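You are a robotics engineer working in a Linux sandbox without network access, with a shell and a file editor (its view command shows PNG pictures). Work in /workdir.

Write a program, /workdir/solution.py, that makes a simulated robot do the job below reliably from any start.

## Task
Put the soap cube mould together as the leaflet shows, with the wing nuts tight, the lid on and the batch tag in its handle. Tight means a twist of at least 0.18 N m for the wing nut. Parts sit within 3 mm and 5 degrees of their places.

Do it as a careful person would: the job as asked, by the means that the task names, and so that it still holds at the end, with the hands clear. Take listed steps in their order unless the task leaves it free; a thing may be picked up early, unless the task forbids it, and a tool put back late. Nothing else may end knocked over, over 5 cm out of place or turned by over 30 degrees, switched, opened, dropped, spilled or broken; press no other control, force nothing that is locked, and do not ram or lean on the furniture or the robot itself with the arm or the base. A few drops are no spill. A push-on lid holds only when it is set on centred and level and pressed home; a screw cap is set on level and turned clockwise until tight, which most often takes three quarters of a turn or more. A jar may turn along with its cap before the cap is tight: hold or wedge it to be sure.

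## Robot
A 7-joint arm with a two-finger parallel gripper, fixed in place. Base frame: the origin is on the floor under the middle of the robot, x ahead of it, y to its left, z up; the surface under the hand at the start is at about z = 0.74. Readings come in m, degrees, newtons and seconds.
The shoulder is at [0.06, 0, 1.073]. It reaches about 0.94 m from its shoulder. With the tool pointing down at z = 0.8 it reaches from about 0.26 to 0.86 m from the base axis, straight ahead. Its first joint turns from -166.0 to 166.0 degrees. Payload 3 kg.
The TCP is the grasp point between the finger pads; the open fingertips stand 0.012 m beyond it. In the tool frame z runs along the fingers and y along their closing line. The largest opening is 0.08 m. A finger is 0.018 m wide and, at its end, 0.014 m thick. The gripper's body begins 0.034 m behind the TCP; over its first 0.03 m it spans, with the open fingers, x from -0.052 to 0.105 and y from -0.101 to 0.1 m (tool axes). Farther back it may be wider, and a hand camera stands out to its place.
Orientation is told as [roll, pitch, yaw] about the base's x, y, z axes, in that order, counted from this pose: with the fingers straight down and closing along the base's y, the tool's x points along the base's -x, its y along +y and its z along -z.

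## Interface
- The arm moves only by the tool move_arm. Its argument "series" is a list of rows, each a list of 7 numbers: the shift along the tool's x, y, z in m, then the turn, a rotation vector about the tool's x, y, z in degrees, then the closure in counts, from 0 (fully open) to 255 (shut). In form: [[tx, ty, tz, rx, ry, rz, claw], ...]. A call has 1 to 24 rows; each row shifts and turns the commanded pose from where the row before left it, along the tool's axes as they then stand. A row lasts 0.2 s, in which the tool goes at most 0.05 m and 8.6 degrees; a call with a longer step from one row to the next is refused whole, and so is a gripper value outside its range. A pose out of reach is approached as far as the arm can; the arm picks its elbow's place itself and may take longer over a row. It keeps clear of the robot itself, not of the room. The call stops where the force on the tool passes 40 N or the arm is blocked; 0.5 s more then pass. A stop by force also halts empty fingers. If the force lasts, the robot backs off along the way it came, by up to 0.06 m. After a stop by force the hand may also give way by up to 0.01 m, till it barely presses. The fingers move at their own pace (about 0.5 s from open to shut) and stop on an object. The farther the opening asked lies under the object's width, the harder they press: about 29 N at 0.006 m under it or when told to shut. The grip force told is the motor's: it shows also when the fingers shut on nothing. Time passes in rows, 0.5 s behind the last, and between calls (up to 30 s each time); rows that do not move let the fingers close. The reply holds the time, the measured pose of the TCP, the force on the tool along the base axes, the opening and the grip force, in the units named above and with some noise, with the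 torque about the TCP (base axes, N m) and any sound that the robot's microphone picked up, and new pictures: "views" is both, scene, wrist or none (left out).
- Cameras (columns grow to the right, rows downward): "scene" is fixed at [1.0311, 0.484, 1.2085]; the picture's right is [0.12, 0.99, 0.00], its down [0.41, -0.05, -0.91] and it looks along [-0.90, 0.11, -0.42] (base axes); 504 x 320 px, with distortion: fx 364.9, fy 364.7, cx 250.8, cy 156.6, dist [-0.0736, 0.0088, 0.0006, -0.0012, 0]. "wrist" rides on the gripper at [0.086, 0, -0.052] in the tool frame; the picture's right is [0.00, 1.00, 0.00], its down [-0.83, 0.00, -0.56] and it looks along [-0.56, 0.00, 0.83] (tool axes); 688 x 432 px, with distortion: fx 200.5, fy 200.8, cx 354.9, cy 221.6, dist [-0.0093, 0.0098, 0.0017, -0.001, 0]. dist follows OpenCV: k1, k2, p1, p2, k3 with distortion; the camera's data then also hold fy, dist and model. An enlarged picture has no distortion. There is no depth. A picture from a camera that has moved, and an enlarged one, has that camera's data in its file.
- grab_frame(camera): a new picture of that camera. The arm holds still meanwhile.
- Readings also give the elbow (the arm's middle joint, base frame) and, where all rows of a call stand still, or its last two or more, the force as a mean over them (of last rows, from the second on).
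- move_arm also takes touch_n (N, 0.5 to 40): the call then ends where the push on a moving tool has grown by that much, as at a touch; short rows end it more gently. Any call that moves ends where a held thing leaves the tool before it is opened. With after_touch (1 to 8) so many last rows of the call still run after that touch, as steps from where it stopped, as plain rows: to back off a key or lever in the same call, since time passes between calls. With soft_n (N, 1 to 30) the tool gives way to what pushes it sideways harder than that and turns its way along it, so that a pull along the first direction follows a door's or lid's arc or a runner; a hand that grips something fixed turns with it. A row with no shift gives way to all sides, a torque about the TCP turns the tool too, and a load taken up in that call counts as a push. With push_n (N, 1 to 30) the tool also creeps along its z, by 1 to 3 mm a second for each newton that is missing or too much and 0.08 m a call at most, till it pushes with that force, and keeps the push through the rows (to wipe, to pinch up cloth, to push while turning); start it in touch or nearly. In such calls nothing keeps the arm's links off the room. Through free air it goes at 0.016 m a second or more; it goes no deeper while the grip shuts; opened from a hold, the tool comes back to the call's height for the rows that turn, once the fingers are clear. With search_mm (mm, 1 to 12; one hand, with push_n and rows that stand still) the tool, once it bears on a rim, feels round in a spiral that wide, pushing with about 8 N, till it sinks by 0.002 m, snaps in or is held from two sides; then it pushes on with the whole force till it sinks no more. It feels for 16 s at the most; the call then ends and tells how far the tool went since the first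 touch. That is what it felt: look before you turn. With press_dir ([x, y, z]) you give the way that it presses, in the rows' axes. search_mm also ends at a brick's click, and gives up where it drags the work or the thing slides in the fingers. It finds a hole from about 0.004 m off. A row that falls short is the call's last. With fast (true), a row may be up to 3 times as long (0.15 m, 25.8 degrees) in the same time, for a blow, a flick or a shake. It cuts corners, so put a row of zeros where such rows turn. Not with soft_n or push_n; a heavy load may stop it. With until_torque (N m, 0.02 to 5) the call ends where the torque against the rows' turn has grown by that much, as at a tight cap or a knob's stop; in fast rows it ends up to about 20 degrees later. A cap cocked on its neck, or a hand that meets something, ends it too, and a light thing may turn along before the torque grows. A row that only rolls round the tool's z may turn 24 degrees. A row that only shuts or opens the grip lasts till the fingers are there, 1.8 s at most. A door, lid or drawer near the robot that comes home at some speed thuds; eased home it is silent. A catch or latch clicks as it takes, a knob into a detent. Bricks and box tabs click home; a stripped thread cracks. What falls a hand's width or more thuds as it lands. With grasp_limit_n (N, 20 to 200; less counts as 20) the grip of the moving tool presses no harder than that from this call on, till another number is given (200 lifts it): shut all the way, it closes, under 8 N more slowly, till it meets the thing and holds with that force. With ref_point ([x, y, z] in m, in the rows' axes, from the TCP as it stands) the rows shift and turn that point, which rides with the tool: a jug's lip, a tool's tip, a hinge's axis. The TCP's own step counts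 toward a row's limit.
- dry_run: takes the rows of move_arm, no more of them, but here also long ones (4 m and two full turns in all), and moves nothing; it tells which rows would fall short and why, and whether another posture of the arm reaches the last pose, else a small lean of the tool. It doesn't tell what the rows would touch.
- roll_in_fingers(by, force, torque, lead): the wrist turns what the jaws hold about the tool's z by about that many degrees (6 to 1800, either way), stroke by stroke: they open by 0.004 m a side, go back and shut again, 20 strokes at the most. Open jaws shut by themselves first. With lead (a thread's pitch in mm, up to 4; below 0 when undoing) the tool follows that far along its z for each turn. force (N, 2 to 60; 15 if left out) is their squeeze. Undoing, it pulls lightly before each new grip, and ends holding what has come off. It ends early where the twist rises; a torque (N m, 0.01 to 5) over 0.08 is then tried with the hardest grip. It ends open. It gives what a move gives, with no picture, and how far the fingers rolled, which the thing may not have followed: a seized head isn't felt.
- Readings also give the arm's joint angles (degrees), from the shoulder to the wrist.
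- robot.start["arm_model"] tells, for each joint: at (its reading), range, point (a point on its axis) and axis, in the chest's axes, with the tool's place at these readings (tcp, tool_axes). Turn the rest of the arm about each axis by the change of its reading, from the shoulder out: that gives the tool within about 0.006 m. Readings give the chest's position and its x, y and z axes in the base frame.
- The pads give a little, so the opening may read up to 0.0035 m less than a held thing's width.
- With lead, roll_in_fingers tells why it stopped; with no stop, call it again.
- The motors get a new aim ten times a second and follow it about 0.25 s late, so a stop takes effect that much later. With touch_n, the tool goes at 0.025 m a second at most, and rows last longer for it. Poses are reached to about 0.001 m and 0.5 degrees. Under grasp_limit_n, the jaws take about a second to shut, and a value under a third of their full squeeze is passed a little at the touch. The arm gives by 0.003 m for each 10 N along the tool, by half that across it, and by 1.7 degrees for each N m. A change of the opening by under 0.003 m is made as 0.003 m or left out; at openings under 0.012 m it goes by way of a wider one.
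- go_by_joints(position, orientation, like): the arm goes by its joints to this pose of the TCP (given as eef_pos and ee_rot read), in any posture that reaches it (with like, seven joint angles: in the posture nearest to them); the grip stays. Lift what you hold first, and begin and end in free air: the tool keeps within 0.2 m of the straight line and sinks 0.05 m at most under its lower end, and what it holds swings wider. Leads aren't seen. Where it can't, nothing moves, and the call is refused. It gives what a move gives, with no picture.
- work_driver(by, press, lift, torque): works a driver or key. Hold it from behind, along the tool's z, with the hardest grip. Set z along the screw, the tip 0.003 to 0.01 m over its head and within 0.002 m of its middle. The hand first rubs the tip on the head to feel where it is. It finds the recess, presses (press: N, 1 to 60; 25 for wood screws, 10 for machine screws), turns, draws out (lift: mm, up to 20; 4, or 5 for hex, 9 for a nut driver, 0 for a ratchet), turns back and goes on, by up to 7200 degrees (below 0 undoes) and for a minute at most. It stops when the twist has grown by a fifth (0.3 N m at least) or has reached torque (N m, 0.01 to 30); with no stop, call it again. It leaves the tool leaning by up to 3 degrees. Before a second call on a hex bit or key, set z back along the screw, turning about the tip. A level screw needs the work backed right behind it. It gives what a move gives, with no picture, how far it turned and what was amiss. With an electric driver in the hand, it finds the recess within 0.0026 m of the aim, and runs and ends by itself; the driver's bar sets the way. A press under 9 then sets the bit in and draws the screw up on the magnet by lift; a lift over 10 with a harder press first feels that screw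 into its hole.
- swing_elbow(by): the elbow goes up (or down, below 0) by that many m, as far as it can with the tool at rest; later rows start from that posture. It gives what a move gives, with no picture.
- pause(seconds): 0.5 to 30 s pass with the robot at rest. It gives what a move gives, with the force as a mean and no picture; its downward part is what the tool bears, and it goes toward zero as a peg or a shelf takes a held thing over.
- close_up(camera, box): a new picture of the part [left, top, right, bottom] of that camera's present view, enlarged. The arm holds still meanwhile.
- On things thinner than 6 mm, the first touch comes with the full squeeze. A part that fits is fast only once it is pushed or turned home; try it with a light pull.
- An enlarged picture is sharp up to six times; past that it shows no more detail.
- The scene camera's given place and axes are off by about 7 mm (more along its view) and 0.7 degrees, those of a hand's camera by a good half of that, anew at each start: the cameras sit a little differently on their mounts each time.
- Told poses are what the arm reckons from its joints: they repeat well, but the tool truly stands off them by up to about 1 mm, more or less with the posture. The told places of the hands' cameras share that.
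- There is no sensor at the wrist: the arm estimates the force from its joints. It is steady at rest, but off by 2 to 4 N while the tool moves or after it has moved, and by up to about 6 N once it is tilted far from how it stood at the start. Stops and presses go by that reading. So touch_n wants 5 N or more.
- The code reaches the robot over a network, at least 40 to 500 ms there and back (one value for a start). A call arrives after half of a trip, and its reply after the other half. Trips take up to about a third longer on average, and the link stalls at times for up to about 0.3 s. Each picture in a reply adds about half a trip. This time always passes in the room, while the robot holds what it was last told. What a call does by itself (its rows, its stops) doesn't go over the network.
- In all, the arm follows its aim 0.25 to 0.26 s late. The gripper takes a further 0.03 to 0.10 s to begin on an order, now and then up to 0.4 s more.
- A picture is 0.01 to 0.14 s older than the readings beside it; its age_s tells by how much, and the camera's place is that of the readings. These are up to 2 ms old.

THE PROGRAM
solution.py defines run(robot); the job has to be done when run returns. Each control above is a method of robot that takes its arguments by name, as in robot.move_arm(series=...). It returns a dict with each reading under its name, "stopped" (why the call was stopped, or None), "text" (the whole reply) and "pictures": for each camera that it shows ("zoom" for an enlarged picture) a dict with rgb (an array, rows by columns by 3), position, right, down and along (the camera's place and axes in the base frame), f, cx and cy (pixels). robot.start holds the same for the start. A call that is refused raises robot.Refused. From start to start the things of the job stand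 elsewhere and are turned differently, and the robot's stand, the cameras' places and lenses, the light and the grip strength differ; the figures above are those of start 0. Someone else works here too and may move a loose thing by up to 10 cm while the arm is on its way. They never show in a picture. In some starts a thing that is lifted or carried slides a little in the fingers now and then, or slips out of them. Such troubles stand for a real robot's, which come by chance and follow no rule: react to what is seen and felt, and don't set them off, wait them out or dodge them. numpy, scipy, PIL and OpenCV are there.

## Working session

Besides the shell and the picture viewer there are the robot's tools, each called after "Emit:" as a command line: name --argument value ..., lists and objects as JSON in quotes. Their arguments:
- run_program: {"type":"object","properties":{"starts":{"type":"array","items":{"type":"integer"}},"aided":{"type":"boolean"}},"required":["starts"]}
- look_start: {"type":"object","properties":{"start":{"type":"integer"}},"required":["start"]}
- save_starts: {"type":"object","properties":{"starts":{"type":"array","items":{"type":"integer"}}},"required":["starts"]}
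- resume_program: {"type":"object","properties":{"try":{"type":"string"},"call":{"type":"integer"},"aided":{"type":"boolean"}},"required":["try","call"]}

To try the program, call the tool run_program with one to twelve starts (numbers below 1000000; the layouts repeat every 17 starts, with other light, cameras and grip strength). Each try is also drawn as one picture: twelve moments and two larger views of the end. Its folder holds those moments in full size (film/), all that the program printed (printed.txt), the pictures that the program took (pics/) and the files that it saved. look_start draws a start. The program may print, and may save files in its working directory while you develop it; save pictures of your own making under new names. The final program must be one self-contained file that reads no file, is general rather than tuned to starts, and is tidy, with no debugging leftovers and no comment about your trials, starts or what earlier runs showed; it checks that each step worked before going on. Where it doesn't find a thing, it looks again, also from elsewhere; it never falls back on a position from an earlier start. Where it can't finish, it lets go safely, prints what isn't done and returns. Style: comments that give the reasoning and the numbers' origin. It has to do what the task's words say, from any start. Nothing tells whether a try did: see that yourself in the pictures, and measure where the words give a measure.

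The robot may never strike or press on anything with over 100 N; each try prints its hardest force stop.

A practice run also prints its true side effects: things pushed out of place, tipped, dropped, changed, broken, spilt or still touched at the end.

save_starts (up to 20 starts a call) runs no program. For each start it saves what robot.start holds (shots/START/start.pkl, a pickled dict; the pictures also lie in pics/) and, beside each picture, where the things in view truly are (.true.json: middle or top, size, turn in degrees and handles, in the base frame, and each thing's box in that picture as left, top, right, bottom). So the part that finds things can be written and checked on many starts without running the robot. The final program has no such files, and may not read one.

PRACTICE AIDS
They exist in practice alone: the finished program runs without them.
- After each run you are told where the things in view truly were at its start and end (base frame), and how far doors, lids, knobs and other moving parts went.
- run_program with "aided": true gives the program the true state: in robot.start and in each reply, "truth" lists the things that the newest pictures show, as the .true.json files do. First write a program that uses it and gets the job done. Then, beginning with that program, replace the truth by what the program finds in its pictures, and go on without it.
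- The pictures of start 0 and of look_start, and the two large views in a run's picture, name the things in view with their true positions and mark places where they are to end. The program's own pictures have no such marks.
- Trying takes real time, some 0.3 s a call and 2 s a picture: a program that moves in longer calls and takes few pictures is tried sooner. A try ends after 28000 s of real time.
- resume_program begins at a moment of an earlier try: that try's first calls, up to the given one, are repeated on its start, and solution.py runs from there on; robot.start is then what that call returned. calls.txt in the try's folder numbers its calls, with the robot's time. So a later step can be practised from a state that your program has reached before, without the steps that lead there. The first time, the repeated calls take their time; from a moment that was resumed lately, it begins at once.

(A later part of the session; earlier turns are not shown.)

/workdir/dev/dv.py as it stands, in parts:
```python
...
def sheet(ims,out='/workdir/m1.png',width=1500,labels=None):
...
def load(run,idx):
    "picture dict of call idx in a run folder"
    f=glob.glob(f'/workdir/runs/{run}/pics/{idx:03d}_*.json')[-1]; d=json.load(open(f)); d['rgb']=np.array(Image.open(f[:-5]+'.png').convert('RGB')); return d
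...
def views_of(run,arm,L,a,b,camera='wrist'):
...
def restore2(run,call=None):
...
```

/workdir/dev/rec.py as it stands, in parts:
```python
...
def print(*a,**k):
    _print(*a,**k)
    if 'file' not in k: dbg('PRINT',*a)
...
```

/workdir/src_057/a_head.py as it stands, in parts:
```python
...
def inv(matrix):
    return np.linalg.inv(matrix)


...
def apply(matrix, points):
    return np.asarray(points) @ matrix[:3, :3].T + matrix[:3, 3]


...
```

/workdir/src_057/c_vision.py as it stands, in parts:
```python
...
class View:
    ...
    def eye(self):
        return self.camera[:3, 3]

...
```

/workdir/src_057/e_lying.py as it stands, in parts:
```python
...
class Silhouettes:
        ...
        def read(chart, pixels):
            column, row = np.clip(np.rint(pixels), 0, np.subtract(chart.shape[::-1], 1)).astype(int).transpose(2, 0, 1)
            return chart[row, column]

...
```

```bash
cd /workdir; grep -nE "limit|blocked|=====|PRINT|INJECTED|measured [a-z]+ [a-z]+ near|dragged|on top|mould again" runs/059_start7/dbg.txt | sed -E 's/ +/ /g' | cut -d: -f2- | cut -c1-190 | awk -F'[][|]' '$2>=200 && $2<=760' | head -60
```

```text
[217|165] measured long divider near [440.7 754.49 770.85] at [440.15 754.2 772.28] tilt 11.58 yaw -2.09 fallen True 0.77
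[217|165] ===== long divider grasp -16 0 0 42.0 yaw -2 way 0.0 fallen t 381.5
[242|173] ===== long divider grasp -80 -16 12 42.0 yaw 174 way 0.0 t 431.6
[253|174] INJECTED DROP 0.76
[254|174] PRINT injected long divider; looking again
[259|181] mould again [ 0.38 -0.05 0.27 0.06 0.04 0.1 ] [np.float64(0.77), np.float64(0.77), np.float64(0.35), np.float64(0.77), np.float64(0.29), np.float64(0.48), np.float64(0.27)]
[288|266] measured long divider near [144.52 726.44 769.02] at [174.21 692.74 801.15] tilt 91.53 yaw -6.6 fallen True 0.84
[288|266] ===== drag long divider by [-127.15 14.71 0. ] lean 0.0 yaw 0.0 at [-44.92 -0.33 14.78]
[293|266] on top [ 0.08 1.01 -1.06 -0.3 -0.1 -0.2 ] [-0.8 -1.1 1.1]
[294|266] dragged [-126.58 14.01 -29.44] [0.5 0.6 1.4]
[306|315] measured long divider near [ 47.06 707.45 801.15] at [140.92 683.4 796.55] tilt 89.27 yaw 0.44 fallen True 0.84
[306|315] ===== drag long divider by [-92.92 24.14 0. ] lean 0.0 yaw 0.0 at [-44.45 0.16 14.91]
[311|315] on top [ 0.05 0.48 -1.03 0.2 0.1 -0.2 ] [-0.4 -0.7 0.2]
[312|315] dragged [-92.25 24.68 -21.87] [ 0.9 -0.8 2.1]
[324|364] measured long divider near [ 48.01 707.54 796.55] at [139.5 688.23 796.64] tilt 89.56 yaw -176.71 fallen True 0.87
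[324|364] ===== drag long divider by [-94. 19.49 0. ] lean 0.0 yaw 0.0 at [-44.4 0.09 14.93]
[329|364] on top [-0.38 -0.13 -0.2 0. 0. 0. ] [-0.4 -2.4 1.5]
[330|364] dragged [-94.02 18.77 -21.6 ] [ 0.8 -1.1 0.4]
[342|413] measured long divider near [ 45.5 707.72 796.64] at [143.03 689.11 796.58] tilt 90.52 yaw 3.43 fallen True 0.59
[342|413] PRINT the long divider is not where it was moved to; looking again
[345|420] mould again [ -5.8 -15.48 0.28 -0.01 -0.14 5.63] [np.float64(0.36), np.float64(0.76), np.float64(0.27), np.float64(0.27), np.float64(0.76), np.float64(0.49), np.float64(0.28)]
[377|506] measured long divider near [138.33 711.59 769.02] at [142.99 688.9 796.93] tilt 90.04 yaw 3.4 fallen True 0.61
[377|506] ===== drag long divider by [-95.83 -5.7 0. ] lean 12.0 yaw 180.0 at [-9.72 0.38 14.97]
[381|506] on top [ 0.29 -0.22 0.21 -0.1 0. -0. ] [-0.2 -1.6 3.4]
[382|506] dragged [-90.87 -4.98 -23.05] [ 1.4 -0.4 4.2]
[394|564] measured long divider near [ 47.16 683.2 796.93] at [-24.67 667.14 770.92] tilt 96.37 yaw -94.52 fallen True 0.36
[394|564] PRINT the long divider is not where it was moved to; looking again
[397|571] mould again [-131.4 -36.54 1.66 -0.2 0.11 81.62] [np.float64(0.16), np.float64(0.5), np.float64(0.2), np.float64(0.16), np.float64(0.5), np.float64(0.3), np.float64(0.17)]
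[401|573] ===== again long divider grasp 0 0 0 42.0
[409|574] PRINT the mould is not where it was; looking again
[419|581] mould again [-1.48 -1.27 5.27 -0.37 0.29 0.4 ] [np.float64(0.61), np.float64(0.61), np.float64(0.24), np.float64(0.61), np.float64(0.15), np.float64(0.15), np.float64(0.3)]
[423|583] ===== again long divider grasp 0 0 0 42.0
[431|585] PRINT GAVE UP long divider the mould is not where it was
[438|585] ===== short divider grasp 0 0 0 42.0 yaw 87 way 0.0 t 944.8
[456|594] mould again [-1.14 -2.68 5.38 -0.44 0.26 0.51] [np.float64(0.62), np.float64(0.61), np.float64(0.23), np.float64(0.15), np.float64(0.62), np.float64(0.1), np.float64(0.24)]
[460|595] PRINT the mould is not where it was; looking again
[470|602] mould again [-0.13 0.31 5.36 -0.44 0.26 0.06] [np.float64(0.63), np.float64(0.64), np.float64(0.23), np.float64(0.64), np.float64(0.15), np.float64(0.3), np.float64(0.23)]
[499|673] measured clamp bar near [117.68 467.55 772.03] at [110.9 472.83 769.9 ] tilt 9.9 yaw 138.51 fallen True 0.83
[509|698] measured clamp bar near [ 8.42 668. 769.02] at [ 27.29 685.57 803.79] tilt 85.73 yaw 85.08 fallen True 0.54
[519|739] measured short divider near [404.52 649.81 771.49] at [326.16 653.4 771.87] tilt 0.0 yaw 87.79 fallen False 0.87
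[547|797] measured clamp bar near [132.98 454.9 776.05] at [110.97 472.97 769.93] tilt 9.79 yaw 138.5 fallen True 0.87
[547|797] ===== short divider grasp 0 0 0 42.0 yaw 88 way 0.0 t 1177.2
[565|806] mould again [-0.93 -2.07 4.95 -0.42 0.17 0.35] [np.float64(0.58), np.float64(0.54), np.float64(0.24), np.float64(0.15), np.float64(0.59), np.float64(0.26), np.float64(0.11)]
[569|807] PRINT the mould is not where it was; looking again
[579|814] mould again [ 0.29 -0.41 4.91 -0.64 0.19 0.11] [np.float64(0.6), np.float64(0.62), np.float64(0.22), np.float64(0.62), np.float64(0.15), np.float64(0.29), np.float64(0.24)]
[608|866] measured short divider near [327.02 653.34 771.62] at [326.09 653.67 771.98] tilt 0.0 yaw -92.2 fallen False 0.86
[608|866] ===== short divider grasp 0 0 0 42.0 yaw 88 way 180.0 t 1291.2
[626|875] mould again [-0.26 -2.32 4.27 -0.42 0.08 0.55] [np.float64(0.59), np.float64(0.59), np.float64(0.23), np.float64(0.15), np.float64(0.59), np.float64(0.13), np.float64(0.27)]
[630|876] PRINT the mould is not where it was; looking again
[640|883] mould again [-0.05 0.19 4.13 -0.33 0.08 0.1 ] [np.float64(0.59), np.float64(0.59), np.float64(0.23), np.float64(0.59), np.float64(0.14), np.float64(0.14), np.float64(0.31)]
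[672|923] measured short divider near [326.26 653.5 771.36] at [326.21 653.89 771.75] tilt 0.0 yaw 87.91 fallen False 0.85
[672|923] ===== short divider grasp 0 0 0 42.0 yaw 88 way 0.0 t 1402.9
[690|932] mould again [-0.2 -2.26 3.97 -0.47 0.13 0.35] [np.float64(0.59), np.float64(0.58), np.float64(0.23), np.float64(0.14), np.float64(0.58), np.float64(0.1), np.float64(0.25)]
[694|933] PRINT the mould is not where it was; looking again
[704|940] mould again [-0.02 -0.19 3.64 -0.22 0.07 0.21] [np.float64(0.58), np.float64(0.58), np.float64(0.22), np.float64(0.58), np.float64(0.15), np.float64(0.14), np.float64(0.31)]
[733|991] measured short divider near [365.72 651.67 771.36] at [324.12 654.16 771.84] tilt 0.0 yaw -92.2 fallen False 0.85
[733|991] ===== short divider grasp 0 0 0 42.0 yaw 88 way 180.0 t 1507.2
[751|1000] mould again [-0.71 -2.62 3.56 -0.27 0.05 0.55] [np.float64(0.57), np.float64(0.57), np.float64(0.23), np.float64(0.15), np.float64(0.58), np.float64(0.29), np.float64(0.11)]
```

```bash
cd /workdir && grep -E "limit|blocked" runs/059_start7/dbg.txt | sed -E 's/ +/ /g' | cut -c1-170; python3 - <<'EOF'
import pickle
L=pickle.load(open('/workdir/runs/059_start7/rec.pkl','rb'))
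for i,(n,k,r) in enumerate(L):
    s=r.get('stopped') or ''
    if 'limit' in s: print(i,n,{a:b for a,b in k.items() if a!='series'},r['eef_pos'],r['ee_rot'],s[:150])
for i in range(381,388):
    n,k,r=L[i]; print(i,n,{a:b for a,b in k.items() if a not in('series','like','box')},r.get('eef_pos'),r.get('ee_rot'),r.get('wrist_force'),r.get('stopped'), [l for l in r['text'].split('\n') if 'sound' in l or 'heard' in l])
EOF
cat > /tmp/v.py <<'EOF'
exec(open('/workdir/dev/dv.py').read())
run='059_start7'; arm,bench,L=restore2(run,254); ims=[]
for a,b in ((280,288),(296,306),(369,377),(384,394)):
    V=views_of(run,arm,L,a,b); ims.append(cv2.resize(V[-2].rgb.astype(np.uint8),None,fx=.8,fy=.8))
sheet(ims,width=1200)
EOF
python3 /tmp/v.py
```

```text
[1960|1929] stopped: stopped in row 3: the force on the tool passed its limit at 43 N (the [-0.9 -2.8 6. ] [ 0.05 -0.35 -0.02] 2.2
[2018|2021] stopped: stopped in row 4: the force on the tool passed its limit at 42 N (the [-0.2 -1.8 4.6] [ 0.04 -0.28 -0.03] 2.4
[2022|2024] stopped: stopped in row 4: the force on the tool passed its limit at 53 N (the [-0.8 -0.8 5.5] [ 0.19 -0.34 -0.09] 2.2
[2026|2026] stopped: stopped in row 4: the force on the tool passed its limit at 54 N (the [-1.3 -1.8 4.4] [ 0.17 -0.36 0.05] 2.4
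[2030|2028] stopped: stopped in row 4: the force on the tool passed its limit at 60 N (the [ 1.9 -1.7 -1.2] [ 0.33 0.01 -0.16] 2.2
[2533|2627] stopped: the force on the tool passed its limit at 249 N (the readings are from [ 9.9 -2.2 -1. ] [ 0.04 0.63 -0.27] 79.9
[2538|2627] stopped: the force on the tool passed its limit at 40 N (the readings are from [ 1.2 -0.7 0.5] [ 0.23 -0.15 0.03] 79.9
[2541|2627] stopped: the force on the tool passed its limit at 56 N (the readings are from [ 1.1 -0.9 -0.5] [ 0.06 -0.14 -0.19] 79.9
1960 move_arm {'touch_n': 8} [0.0278, 0.6892, 0.8561] [-1.3, 0.5, 173.8] stopped in row 3: the force on the tool passed its limit at 43 N (the readings are from after the stop); the commanded pose is now the measured one
2018 move_arm {} [0.0147, 0.6908, 0.8873] [-0.7, -18.0, 173.9] stopped in row 4: the force on the tool passed its limit at 42 N (the readings are from after the stop); the commanded pose is now the measured one
2022 move_arm {} [0.014, 0.6924, 0.8893] [-1.4, -35.6, 174.3] stopped in row 4: the force on the tool passed its limit at 53 N (the readings are from after the stop); the commanded pose is now the measured one
2026 move_arm {} [0.0126, 0.6944, 0.8889] [-1.7, -43.1, 174.3] stopped in row 4: the force on the tool passed its limit at 54 N (the readings are from after the stop); the commanded pose is now the measured one
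2030 move_arm {} [0.0168, 0.696, 0.8835] [-1.0, -46.5, 173.3] stopped in row 4: the force on the tool passed its limit at 60 N (the readings are from after the stop); the commanded pose is now the measured one
2533 go_by_joints {'position': [-0.48421576408242634, 0.5346913156631214, 0.966433256900766], 'orientation': [0.0, -1.2722218725854067e-14, 72.2926786720584]} [-0.395, 0.6013, 0.945] [-4.3, 1.2, 72.5] the force on the tool passed its limit at 249 N (the readings are from after the stop); the commanded pose is now the measured one
2538 go_by_joints {'position': [-0.41984001016492556, 0.5876106203138982, 0.966433256900766], 'orientation': [0.0, 0.0, -167.7073213279416]} [-0.4014, 0.6005, 0.9611] [2.1, 3.2, 106.6] the force on the tool passed its limit at 40 N (the readings are from after the stop); the commanded pose is now the measured one
2541 go_by_joints {'position': [-0.4770715447751797, 0.4595122422575133, 0.9659042381826176], 'orientation': [6.3611093629270335e-15, -1.2722218725854067e-14, 75.9811528229944]} [-0.4009, 0.5898, 0.9585] [2.4, 2.7, 99.9] the force on the tool passed its limit at 56 N (the readings are from after the stop); the commanded pose is now the measured one
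381 move_arm {'touch_n': 6} [0.1495, 0.6891, 0.8122] [0.1, 12.0, -180.0] [-0.2, -1.6, 3.4] stopped in row 24: the force on the tool changed by as much as was asked; the commanded pose now lies on the row's line, as far along as the tool got []
382 move_arm {'push_n': 7} [0.0583, 0.6839, 0.7893] [0.1, 12.1, -179.9] [1.4, -0.4, 4.2] None []
383 move_arm {} [0.0591, 0.6841, 0.8183] [0.2, 12.0, -180.0] [0.6, -0.8, 0.5] None []
384 move_arm {} [0.0593, 0.6846, 0.8187] [0.1, 12.0, -179.9] [1.3, 2.3, -0.1] None []
385 move_arm {} [0.0601, 0.6836, 0.9448] [0.8, 10.6, -179.9] [1.5, -1.1, -12.8] None []
386 go_by_joints {'position': [0.00476340670422086, 0.6604533954388865, 1.0038831573992804], 'orientation': [3.1805546814635168e-15, -1.2722218725854067e-14, 31.084996849101458]} [0.005, 0.6601, 1.0042] [0.1, -0.2, 31.0] [-0.8, -2.1, 0.2] None ['heard: thud, thud, thud, thud']
387 move_arm {} [0.005, 0.6601, 1.0041] [0.0, -0.1, 31.1] [-0.6, -2.1, 0.2] None []
```

View /workdir/m1.png

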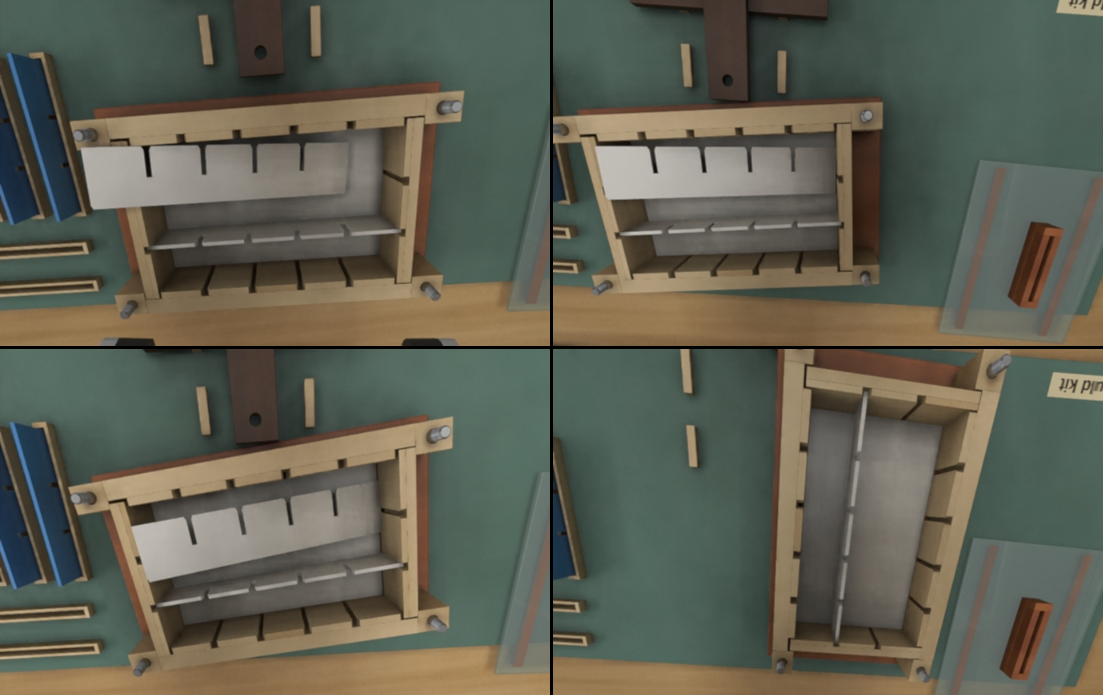

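```bash
cd /workdir && cat > /tmp/v.py <<'EOF'
exec(open('/workdir/dev/dv.py').read())
ims=[np.array(Image.open(f'/workdir/shots/{s}/pics/000_scene.png').convert('RGB')) for s in (7,9,4)]
run='059_start7'; arm,bench,L=restore2(run,2400); V=views_of(run,arm,L,2480,2560)
ims.append(cv2.resize(min(V,key=lambda v:v.eye[0]).rgb.astype(np.uint8),(504,320)))
sheet(ims,width=1020)
import re
for b in ('054','057'):
  for d in sorted(glob.glob(f'/workdir/runs/{b}*')):
    S=pickle.load(open(d+'/states.pkl','rb')); base=pickle.loads(S[min(S)])['base']; L=pickle.load(open(d+'/rec.pkl','rb'))
    P=np.array([r['eef_pos'] for n,k,r in L[8:] if 'eef_pos' in r]); Q=apply(inv(base),P)
    print(d[-3:],(Q[:,0].min()*1e3).round(),(Q[:,0].max()*1e3).round(),(Q[:,1].max()*1e3).round(),end=' | ')
EOF
python3 /tmp/v.py
```

```text
100 -419.0 423.0 118.0 | 101 -421.0 442.0 76.0 | 102 -424.0 400.0 79.0 | 103 -422.0 415.0 81.0 | 104 -406.0 413.0 71.0 | 105 -409.0 418.0 79.0 | 106 -422.0 429.0 80.0 | 107 -421.0 408.0 81.0 | 108 -406.0 401.0 73.0 | t97 -417.0 445.0 79.0 | t98 -406.0 401.0 72.0 | t99 -411.0 400.0 71.0 | 109 -394.0 476.0 73.0 | 110 -418.0 459.0 75.0 | 111 -324.0 478.0 81.0 | 112 -405.0 420.0 72.0 | 113 -415.0 416.0 78.0 | 114 -421.0 505.0 79.0 | 115 -407.0 400.0 72.0 | 116 -404.0 400.0 72.0 | 117 -414.0 429.0 94.0 | 118 -418.0 441.0 77.0 | 119 -419.0 401.0 79.0 | 120 -414.0 405.0 81.0 | 
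```

View /workdir/m1.png

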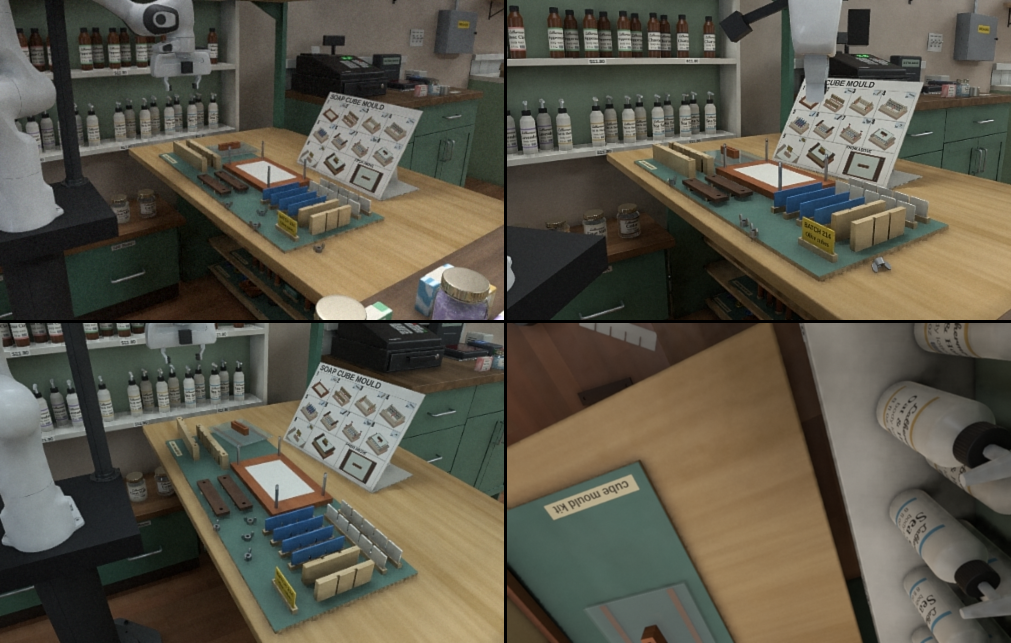

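```bash
cd /workdir && wc -l src/*.py && cat src/a_head.py src/d_arm.py
```

```text
    99 src/a_head.py
   291 src/b_shapes.py
   296 src/c_vision.py
   246 src/d_arm.py
   213 src/e_find.py
   132 src/e_lying.py
   148 src/f_plan.py
   328 src/g_bench.py
   308 src/h_build.py
   299 src/i_nuts.py
    59 src/z_run.py
  2419 total
"""Puts the soap cube mould together in the order of its leaflet.

The fits between the parts are about half a millimetre, finer than the cameras' told places and the
arm's told pose. So every part is described by its edges (sizes measured on the kit), the hand camera
is calibrated on the mould's base, and before each insertion the held part and its seat are measured
in the same picture, where those errors cancel.

Lengths are in m and angles in degrees, except in the parts' drawings, which are in mm.
A pose is a 4 x 4 matrix in the robot's base frame.
"""
import collections
import contextlib
import functools
import itertools

import cv2
import numpy as np
from scipy import ndimage
from scipy.optimize import least_squares
from scipy.spatial import ConvexHull
from scipy.spatial.transform import Rotation

MM = 0.001
TABLE = 0.74  # the height of the table, as the task gives it


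# ---------------------------------------------------------------------------------------- poses

def pose(position=(0, 0, 0), rotation=None):
    matrix = np.eye(4)
    matrix[:3, 3] = position
    if rotation is not None:
        matrix[:3, :3] = rotation
    return matrix


def shift(x=0.0, y=0.0, z=0.0):
    return pose((x, y, z))


def turn(axis, degrees):
    return pose(rotation=cv2.Rodrigues(np.radians(degrees) * np.eye(3)['xyz'.index(axis)])[0])


def inv(matrix):
    return np.linalg.inv(matrix)


def from_step(step):
    """The pose of a step: three shifts and a rotation vector in degrees."""
    return pose(step[:3], Rotation.from_rotvec(step[3:], degrees=True).as_matrix())


def to_step(matrix):
    return np.r_[matrix[:3, 3], Rotation.from_matrix(matrix[:3, :3]).as_rotvec(degrees=True)]


def apply(matrix, points):
    return np.asarray(points) @ matrix[:3, :3].T + matrix[:3, 3]


def unit(vectors):
    return vectors / (np.linalg.norm(vectors, axis=-1, keepdims=True) + 1e-12)


def wrap(degrees, period=360):
    return (degrees + period / 2) % period - period / 2


def heading(vector):
    return np.degrees(np.arctan2(vector[1], vector[0]))


def yaw_of(matrix):
    return heading(matrix[:3, 0])


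def tilt_of(matrix):
    return np.degrees(np.arccos(np.clip(matrix[2, 2], -1, 1)))


def standing(position, yaw):
    return pose(position) @ turn('z', yaw)


def upright(matrix):
    return standing(matrix[:3, 3], yaw_of(matrix))


def raised(matrix, height):
    return shift(z=height) @ matrix


def distance(a, b):
    return np.linalg.norm(a[:3, 3] - b[:3, 3])


DOWN = turn('y', 180)  # the tool's axes at roll = pitch = yaw = 0



# ---------------------------------------------------------------------------------------- the arm

class Trouble(Exception):
    """A step that didn't work."""


def tool_pose(position, yaw):
    """The tool pointing straight down; its hand camera then looks along `yaw`."""
    return standing(position, yaw) @ DOWN


def tool_yaw(tool):
    return yaw_of(tool @ DOWN)


class Arm:
    """Motion in the base frame, and the cameras' pictures as views."""
    ROW_SHIFT, ROW_TURN = 0.045, 8.0  # a little under what a row may do
    WIDEST = 0.08
    FELL_SHORT = 'a row fell short'
    # From the arm's model: shoulder to wrist at full stretch, wrist to the last axis, and along that to the TCP.
    STRETCH, WRIST_OFFSET, HAND_LENGTH = 0.7194, 0.088, 0.207
    EASY_SPARE = 0.15  # the spare reach about midway between the robot's body and full stretch
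    # A held wall hangs 50 mm under the TCP and a move by joints may sink 50 mm; the studs are 97 mm high.
    TRAVEL_HEIGHT = TABLE + 0.21
    # The mast on the robot's stand, and a way for the hand that keeps 25 mm off it: behind it, then over the shoulder.
    MAST = (-0.17, 0.175)
    ROUND_MAST = ((-0.28, 0.33, 1.1), (-0.28, 0.2, 1.12), (-0.28, 0.1, 1.2), (-0.23, 0.01, 1.25), (-0.12, 0.01, 1.25),
                  (0, 0.08, 1.25), (0.1, 0.3, 1.2))

    def __init__(self, robot):
        self.robot, self.claw, self.load = robot, 0, None
        self.barred = []  # poses to which the arm found no way
        self._read(robot.start)
        self.aim = self.tool  # the commanded pose, from which the rows count
        self.model = {name: np.array(entry) for name, entry in robot.start['arm_model'].items()
                      if name in ('at', 'range', 'point', 'axis', 'tcp', 'tool_axes')}
        self.chest = pose(robot.start['chest position'], np.array(robot.start['chest axes']).T)
        self.shoulder = apply(self.chest, self.model['point'][0])
        self.wrist_range = self.model['range'][6]
        self.lenses = robot.start['pictures']
        self.told_mount = inv(self.tool) @ told_camera(self.lenses['wrist'])
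        # The hand camera in the tool's frame and the scene camera in the base frame; both are calibrated later.
        self.mount, self.room_camera = self.told_mount, told_camera(self.lenses['scene'])

    def _read(self, reply):
        self.tool = pose(reply['eef_pos'], Rotation.from_euler('xyz', reply['ee_rot'], degrees=True).as_matrix()) @ DOWN
        self.force, self.torque = np.array(reply['wrist_force']), np.array(reply['wrist_torque'])
        self.opening, self.joints = reply['gripper_width'], np.array(reply['joint angles'])
        self.reply = reply
        stopped = reply['stopped'] or (self.FELL_SHORT if 'out of reach' in reply['text'] else None)
        if stopped:
            dbg('   stopped:', stopped[:70], self.force, self.torque, self.opening * 1e3)
            self.aim = self.tool
        return stopped

    def call(self, control, **arguments):
        try:
            return getattr(self.robot, control)(**arguments)
        except self.robot.Refused as refusal:
            raise Trouble(f'{control} was refused: {refusal}') from None

    # What the arm can reach

    def spare_reach(self, tool):
        """How far the arm is from its full stretch; below zero the pose is out of reach."""
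        to_last_joint = tool[:3, 3] - self.HAND_LENGTH * tool[:3, 2] - self.shoulder
        along = to_last_joint @ tool[:3, 2]
        across = np.sqrt(to_last_joint @ to_last_joint - along ** 2)
        return self.STRETCH - np.hypot(along, across - self.WRIST_OFFSET)

    def bearing(self, point):
        return heading(point - self.shoulder)

    def wrist_angle(self, tool):
        """The last joint's angle with the elbow straight up, within the turn that centres on its range."""
        middle = np.mean(self.wrist_range)
        return middle + wrap(self.bearing(tool[:3, 3]) - tool_yaw(tool) - middle)

    def wrist_room(self, tool):
        """Degrees that the last joint has left to its nearer stop."""
        angle = self.wrist_angle(tool)
        return min(angle - self.wrist_range[0], self.wrist_range[1] - angle)

    def tool_at(self, joints):
        model, chain = self.model, self.chest
        turns = Rotation.from_rotvec(unit(model['axis']) * (joints - model['at'])[:, None], degrees=True).as_matrix()
        for point, rotation in zip(model['point'], turns):
            chain = chain @ pose(point - rotation @ point, rotation)
        return chain @ pose(model['tcp'], model['tool_axes'].T)

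    def posture(self, tool):
        """Joint angles with the elbow up that suit a pose; None if there are none.

        Under a tool that leans far the joints keep 15 degrees off their stops, and neither the elbow nor the
        forearm is turned over: between such postures the arm often has no way.
        """
        usual = np.array([self.bearing(tool[:3, 3]), 25, 0, 105, 0, 50, self.wrist_angle(tool)])
        if tilt_of(tool @ DOWN) < 28:
            return usual if self.wrist_room(tool) > 6 else None
        low, high = (self.model['range'] + (15, -15)).T
        high[1] += 13  # at full stretch the upper arm comes down close to its stop
        low[[2, 4]], high[[2, 4]] = (-10, -75), (10, 75)
        if abs(tool[2, 1]) > 0.95:
            # Only at the table's edge does the tool lie on its side, with the forearm a quarter turned.
            usual, high[4] = np.array([usual[0] - 20, 67, 8, 87, 106, 74, -67]), 120

        def misfits(joints):
            return to_step(inv(tool) @ self.tool_at(joints)) / np.repeat((MM, 0.2), 3)

        result = least_squares(misfits, np.clip(usual, low + 1, high - 1), bounds=(low, high), max_nfev=30)
        return result.x if np.abs(result.fun).max() < 1 else None

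    def reaches(self, tool):
        """The arm stops 0.6 mm short of full stretch, and a closer look can move a part by 2 mm."""
        barred = any(np.linalg.norm((tool - other)[:2, 3]) < 0.06 and abs(wrap(tool_yaw(tool) - tool_yaw(other))) < 60
                     for other in self.barred)
        return not barred and self.spare_reach(tool) > 2.5 * MM and self.posture(tool) is not None

    def within_reach(self, tool):
        """The pose, drawn in towards the shoulder as far as that is needed."""
        inward = turn('z', self.bearing(tool[:3, 3]))[:3, 0] * -MM
        while self.spare_reach(tool) < 2 * MM:
            tool = shift(*inward) @ tool
        return tool

    def overhead(self, tool):
        """The pose at the height for travel, which is more if the hand's 0.2 m of width hang down."""
        return self.within_reach(raised(tool, max(0.0, self.TRAVEL_HEIGHT + 0.1 * abs(tool[2, 1]) - tool[2, 3])))

    # Motion

    def unhook(self):
        """The arm can begin with the mast in the hollow of its forearm, 90 mm from the wrist. No move by joints
        leads out of that. The way round is slow and ends at a touch, as the room may be close behind the stand."""
        hollow = apply(self.chest, self.model['point'][4] - 0.09 * self.model['axis'][4])
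        if np.linalg.norm(hollow[:2] - self.MAST) < 0.085:
            if self.move(*(tool_pose(point, 0) for point in self.ROUND_MAST), speed=0.1, touch_n=15):
                raise Trouble('the arm did not get round its mast')

    def fly(self, target, like):
        """A move through free air, by the joints.

        The mast on the robot's stand can be in the way of the usual posture; then any will do. Where none
        does, later plans keep off that pose.
        """
        orientation = Rotation.from_matrix((target @ DOWN)[:3, :3]).as_euler('xyz', degrees=True)
        for posture in ({'like': [float(angle) for angle in like]}, {}):
            with contextlib.suppress(Trouble):
                reply = self.call('go_by_joints', position=target[:3, 3].tolist(), orientation=orientation.tolist(), **posture)
                self.aim = target
                return self._read(reply)
        self.barred.append(target)
        raise Trouble('the arm found no way to a pose')

    def rows(self, steps, **options):
        """Runs steps that count in the tool's own frame. Returns why the arm stopped, if it did."""
        for first in range(0, len(steps), 24):
            batch = steps[first:first + 24]
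            reply = self.call('move_arm', series=[[*map(float, step), self.claw] for step in batch], **options)
            for step in batch:
                self.aim = self.aim @ from_step(step)
            stopped = self._read(reply)
            if stopped:
                return stopped
        return None

    def follow(self, path, rest=0, **options):
        """One row for each pose. Rows of rest at the end let the arm settle from 0.7 mm to 0.3 mm."""
        steps = [to_step(inv(a) @ b) for a, b in zip([self.aim, *path], path)]
        return self.rows(steps + [np.zeros(6)] * rest, **options)

    def move(self, *targets, speed=0.15, **options):
        """Straight moves from one target to the next."""
        path = [self.aim]
        for target in targets:
            start, whole = path[-1], to_step(inv(path[-1]) @ target)
            count = int(max(1, np.ceil(np.linalg.norm(whole[:3]) / min(self.ROW_SHIFT, 0.2 * speed)),
                            np.ceil(np.linalg.norm(whole[3:]) / self.ROW_TURN)))
            path += [start @ from_step(whole * (k + 1) / count) for k in range(count)]
        return self.follow(path[1:], **options)

    def roll(self, degrees, pace=23.5, rest=0, **options):
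        """Turns about the tool's own axis, clockwise from above, by `pace` degrees a row at the most."""
        count = int(np.ceil(abs(degrees) / pace))
        return self.rows([np.r_[np.zeros(5), degrees / count]] * count + [np.zeros(6)] * rest, **options)

    def rise(self):
        above = self.overhead(self.aim)
        return self.move(above) if above[2, 3] > self.aim[2, 3] + 0.005 else None

    def travel(self, target, then=None):
        """Up, across and down to a pose in free air, in a posture that suits the pose that is to follow."""
        like = self.posture(target if then is None else then)
        if like is None:
            raise Trouble('the wrist has no room for a pose')
        stopped = self.rise() or self.fly(self.overhead(target), like) or self.move(target, rest=1)
        if stopped == self.FELL_SHORT:
            self.barred.append(target)
        if stopped:
            raise Trouble(f'the arm was stopped on its way: {stopped}')

    def jaws(self, opening, **options):
        self.claw = int(np.clip(round(255 * (1 - opening / self.WIDEST)), 0, 255))
        self.rows([np.zeros(6)], **options)

    def grip(self, opening, gently=False):
        """Shuts the jaws, and keeps in mind where the load came from and how wide they were."""
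        self.jaws(0, grasp_limit_n=20 if gently else 200)
        self.load = self.aim, opening

    def release(self):
        _, opening = self.load
        self.load = None
        self.jaws(opening)

    def holds(self, width, slack=0.0):
        """The pads give, so the opening may read 3.5 mm under the width."""
        return max(width - 3.5 * MM - slack, 0.5 * MM) < self.opening < width + 2 * MM + slack

    # Pictures

    def _picture(self, name, camera, points):
        """A picture, enlarged as far as it still shows these points (six times at the most)."""
        whole = View(self.lenses[name], camera)
        pixels = np.clip(whole.project(points), 0, whole.extent)
        low, high = pixels.min(axis=0), pixels.max(axis=0)
        half = whole.extent / 2 * np.clip(np.max((high - low + 12) / whole.extent), 1 / 6, 1)
        middle = np.clip((low + high) / 2, half, whole.extent - half)
        return self.call('close_up', camera=name, box=np.r_[middle - half, middle + half].tolist())['pictures']['zoom']

    def look(self, points):
        picture = self._picture('wrist', self.tool @ self.mount, points)
        tool = told_camera(picture) @ inv(self.told_mount)
        return View(picture, tool @ self.mount, tool, self.opening)

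    def look_from_room(self, points):
        return View(self._picture('scene', self.room_camera, points), self.room_camera, self.tool, self.opening)

    def viewpoint(self, point, yaw, away, lean=0.0, slant=20.0):
        """The tool's pose from which the hand camera sees a point `slant` degrees ahead of straight down."""
        tool = turn('z', yaw) @ turn('y', lean) @ DOWN
        sight = (turn('z', yaw) @ turn('y', -slant))[:3, :3] @ (0, 0, -away)
        return self.within_reach(shift(*(point - sight - tool[:3, :3] @ self.mount[:3, 3])) @ tool)
```

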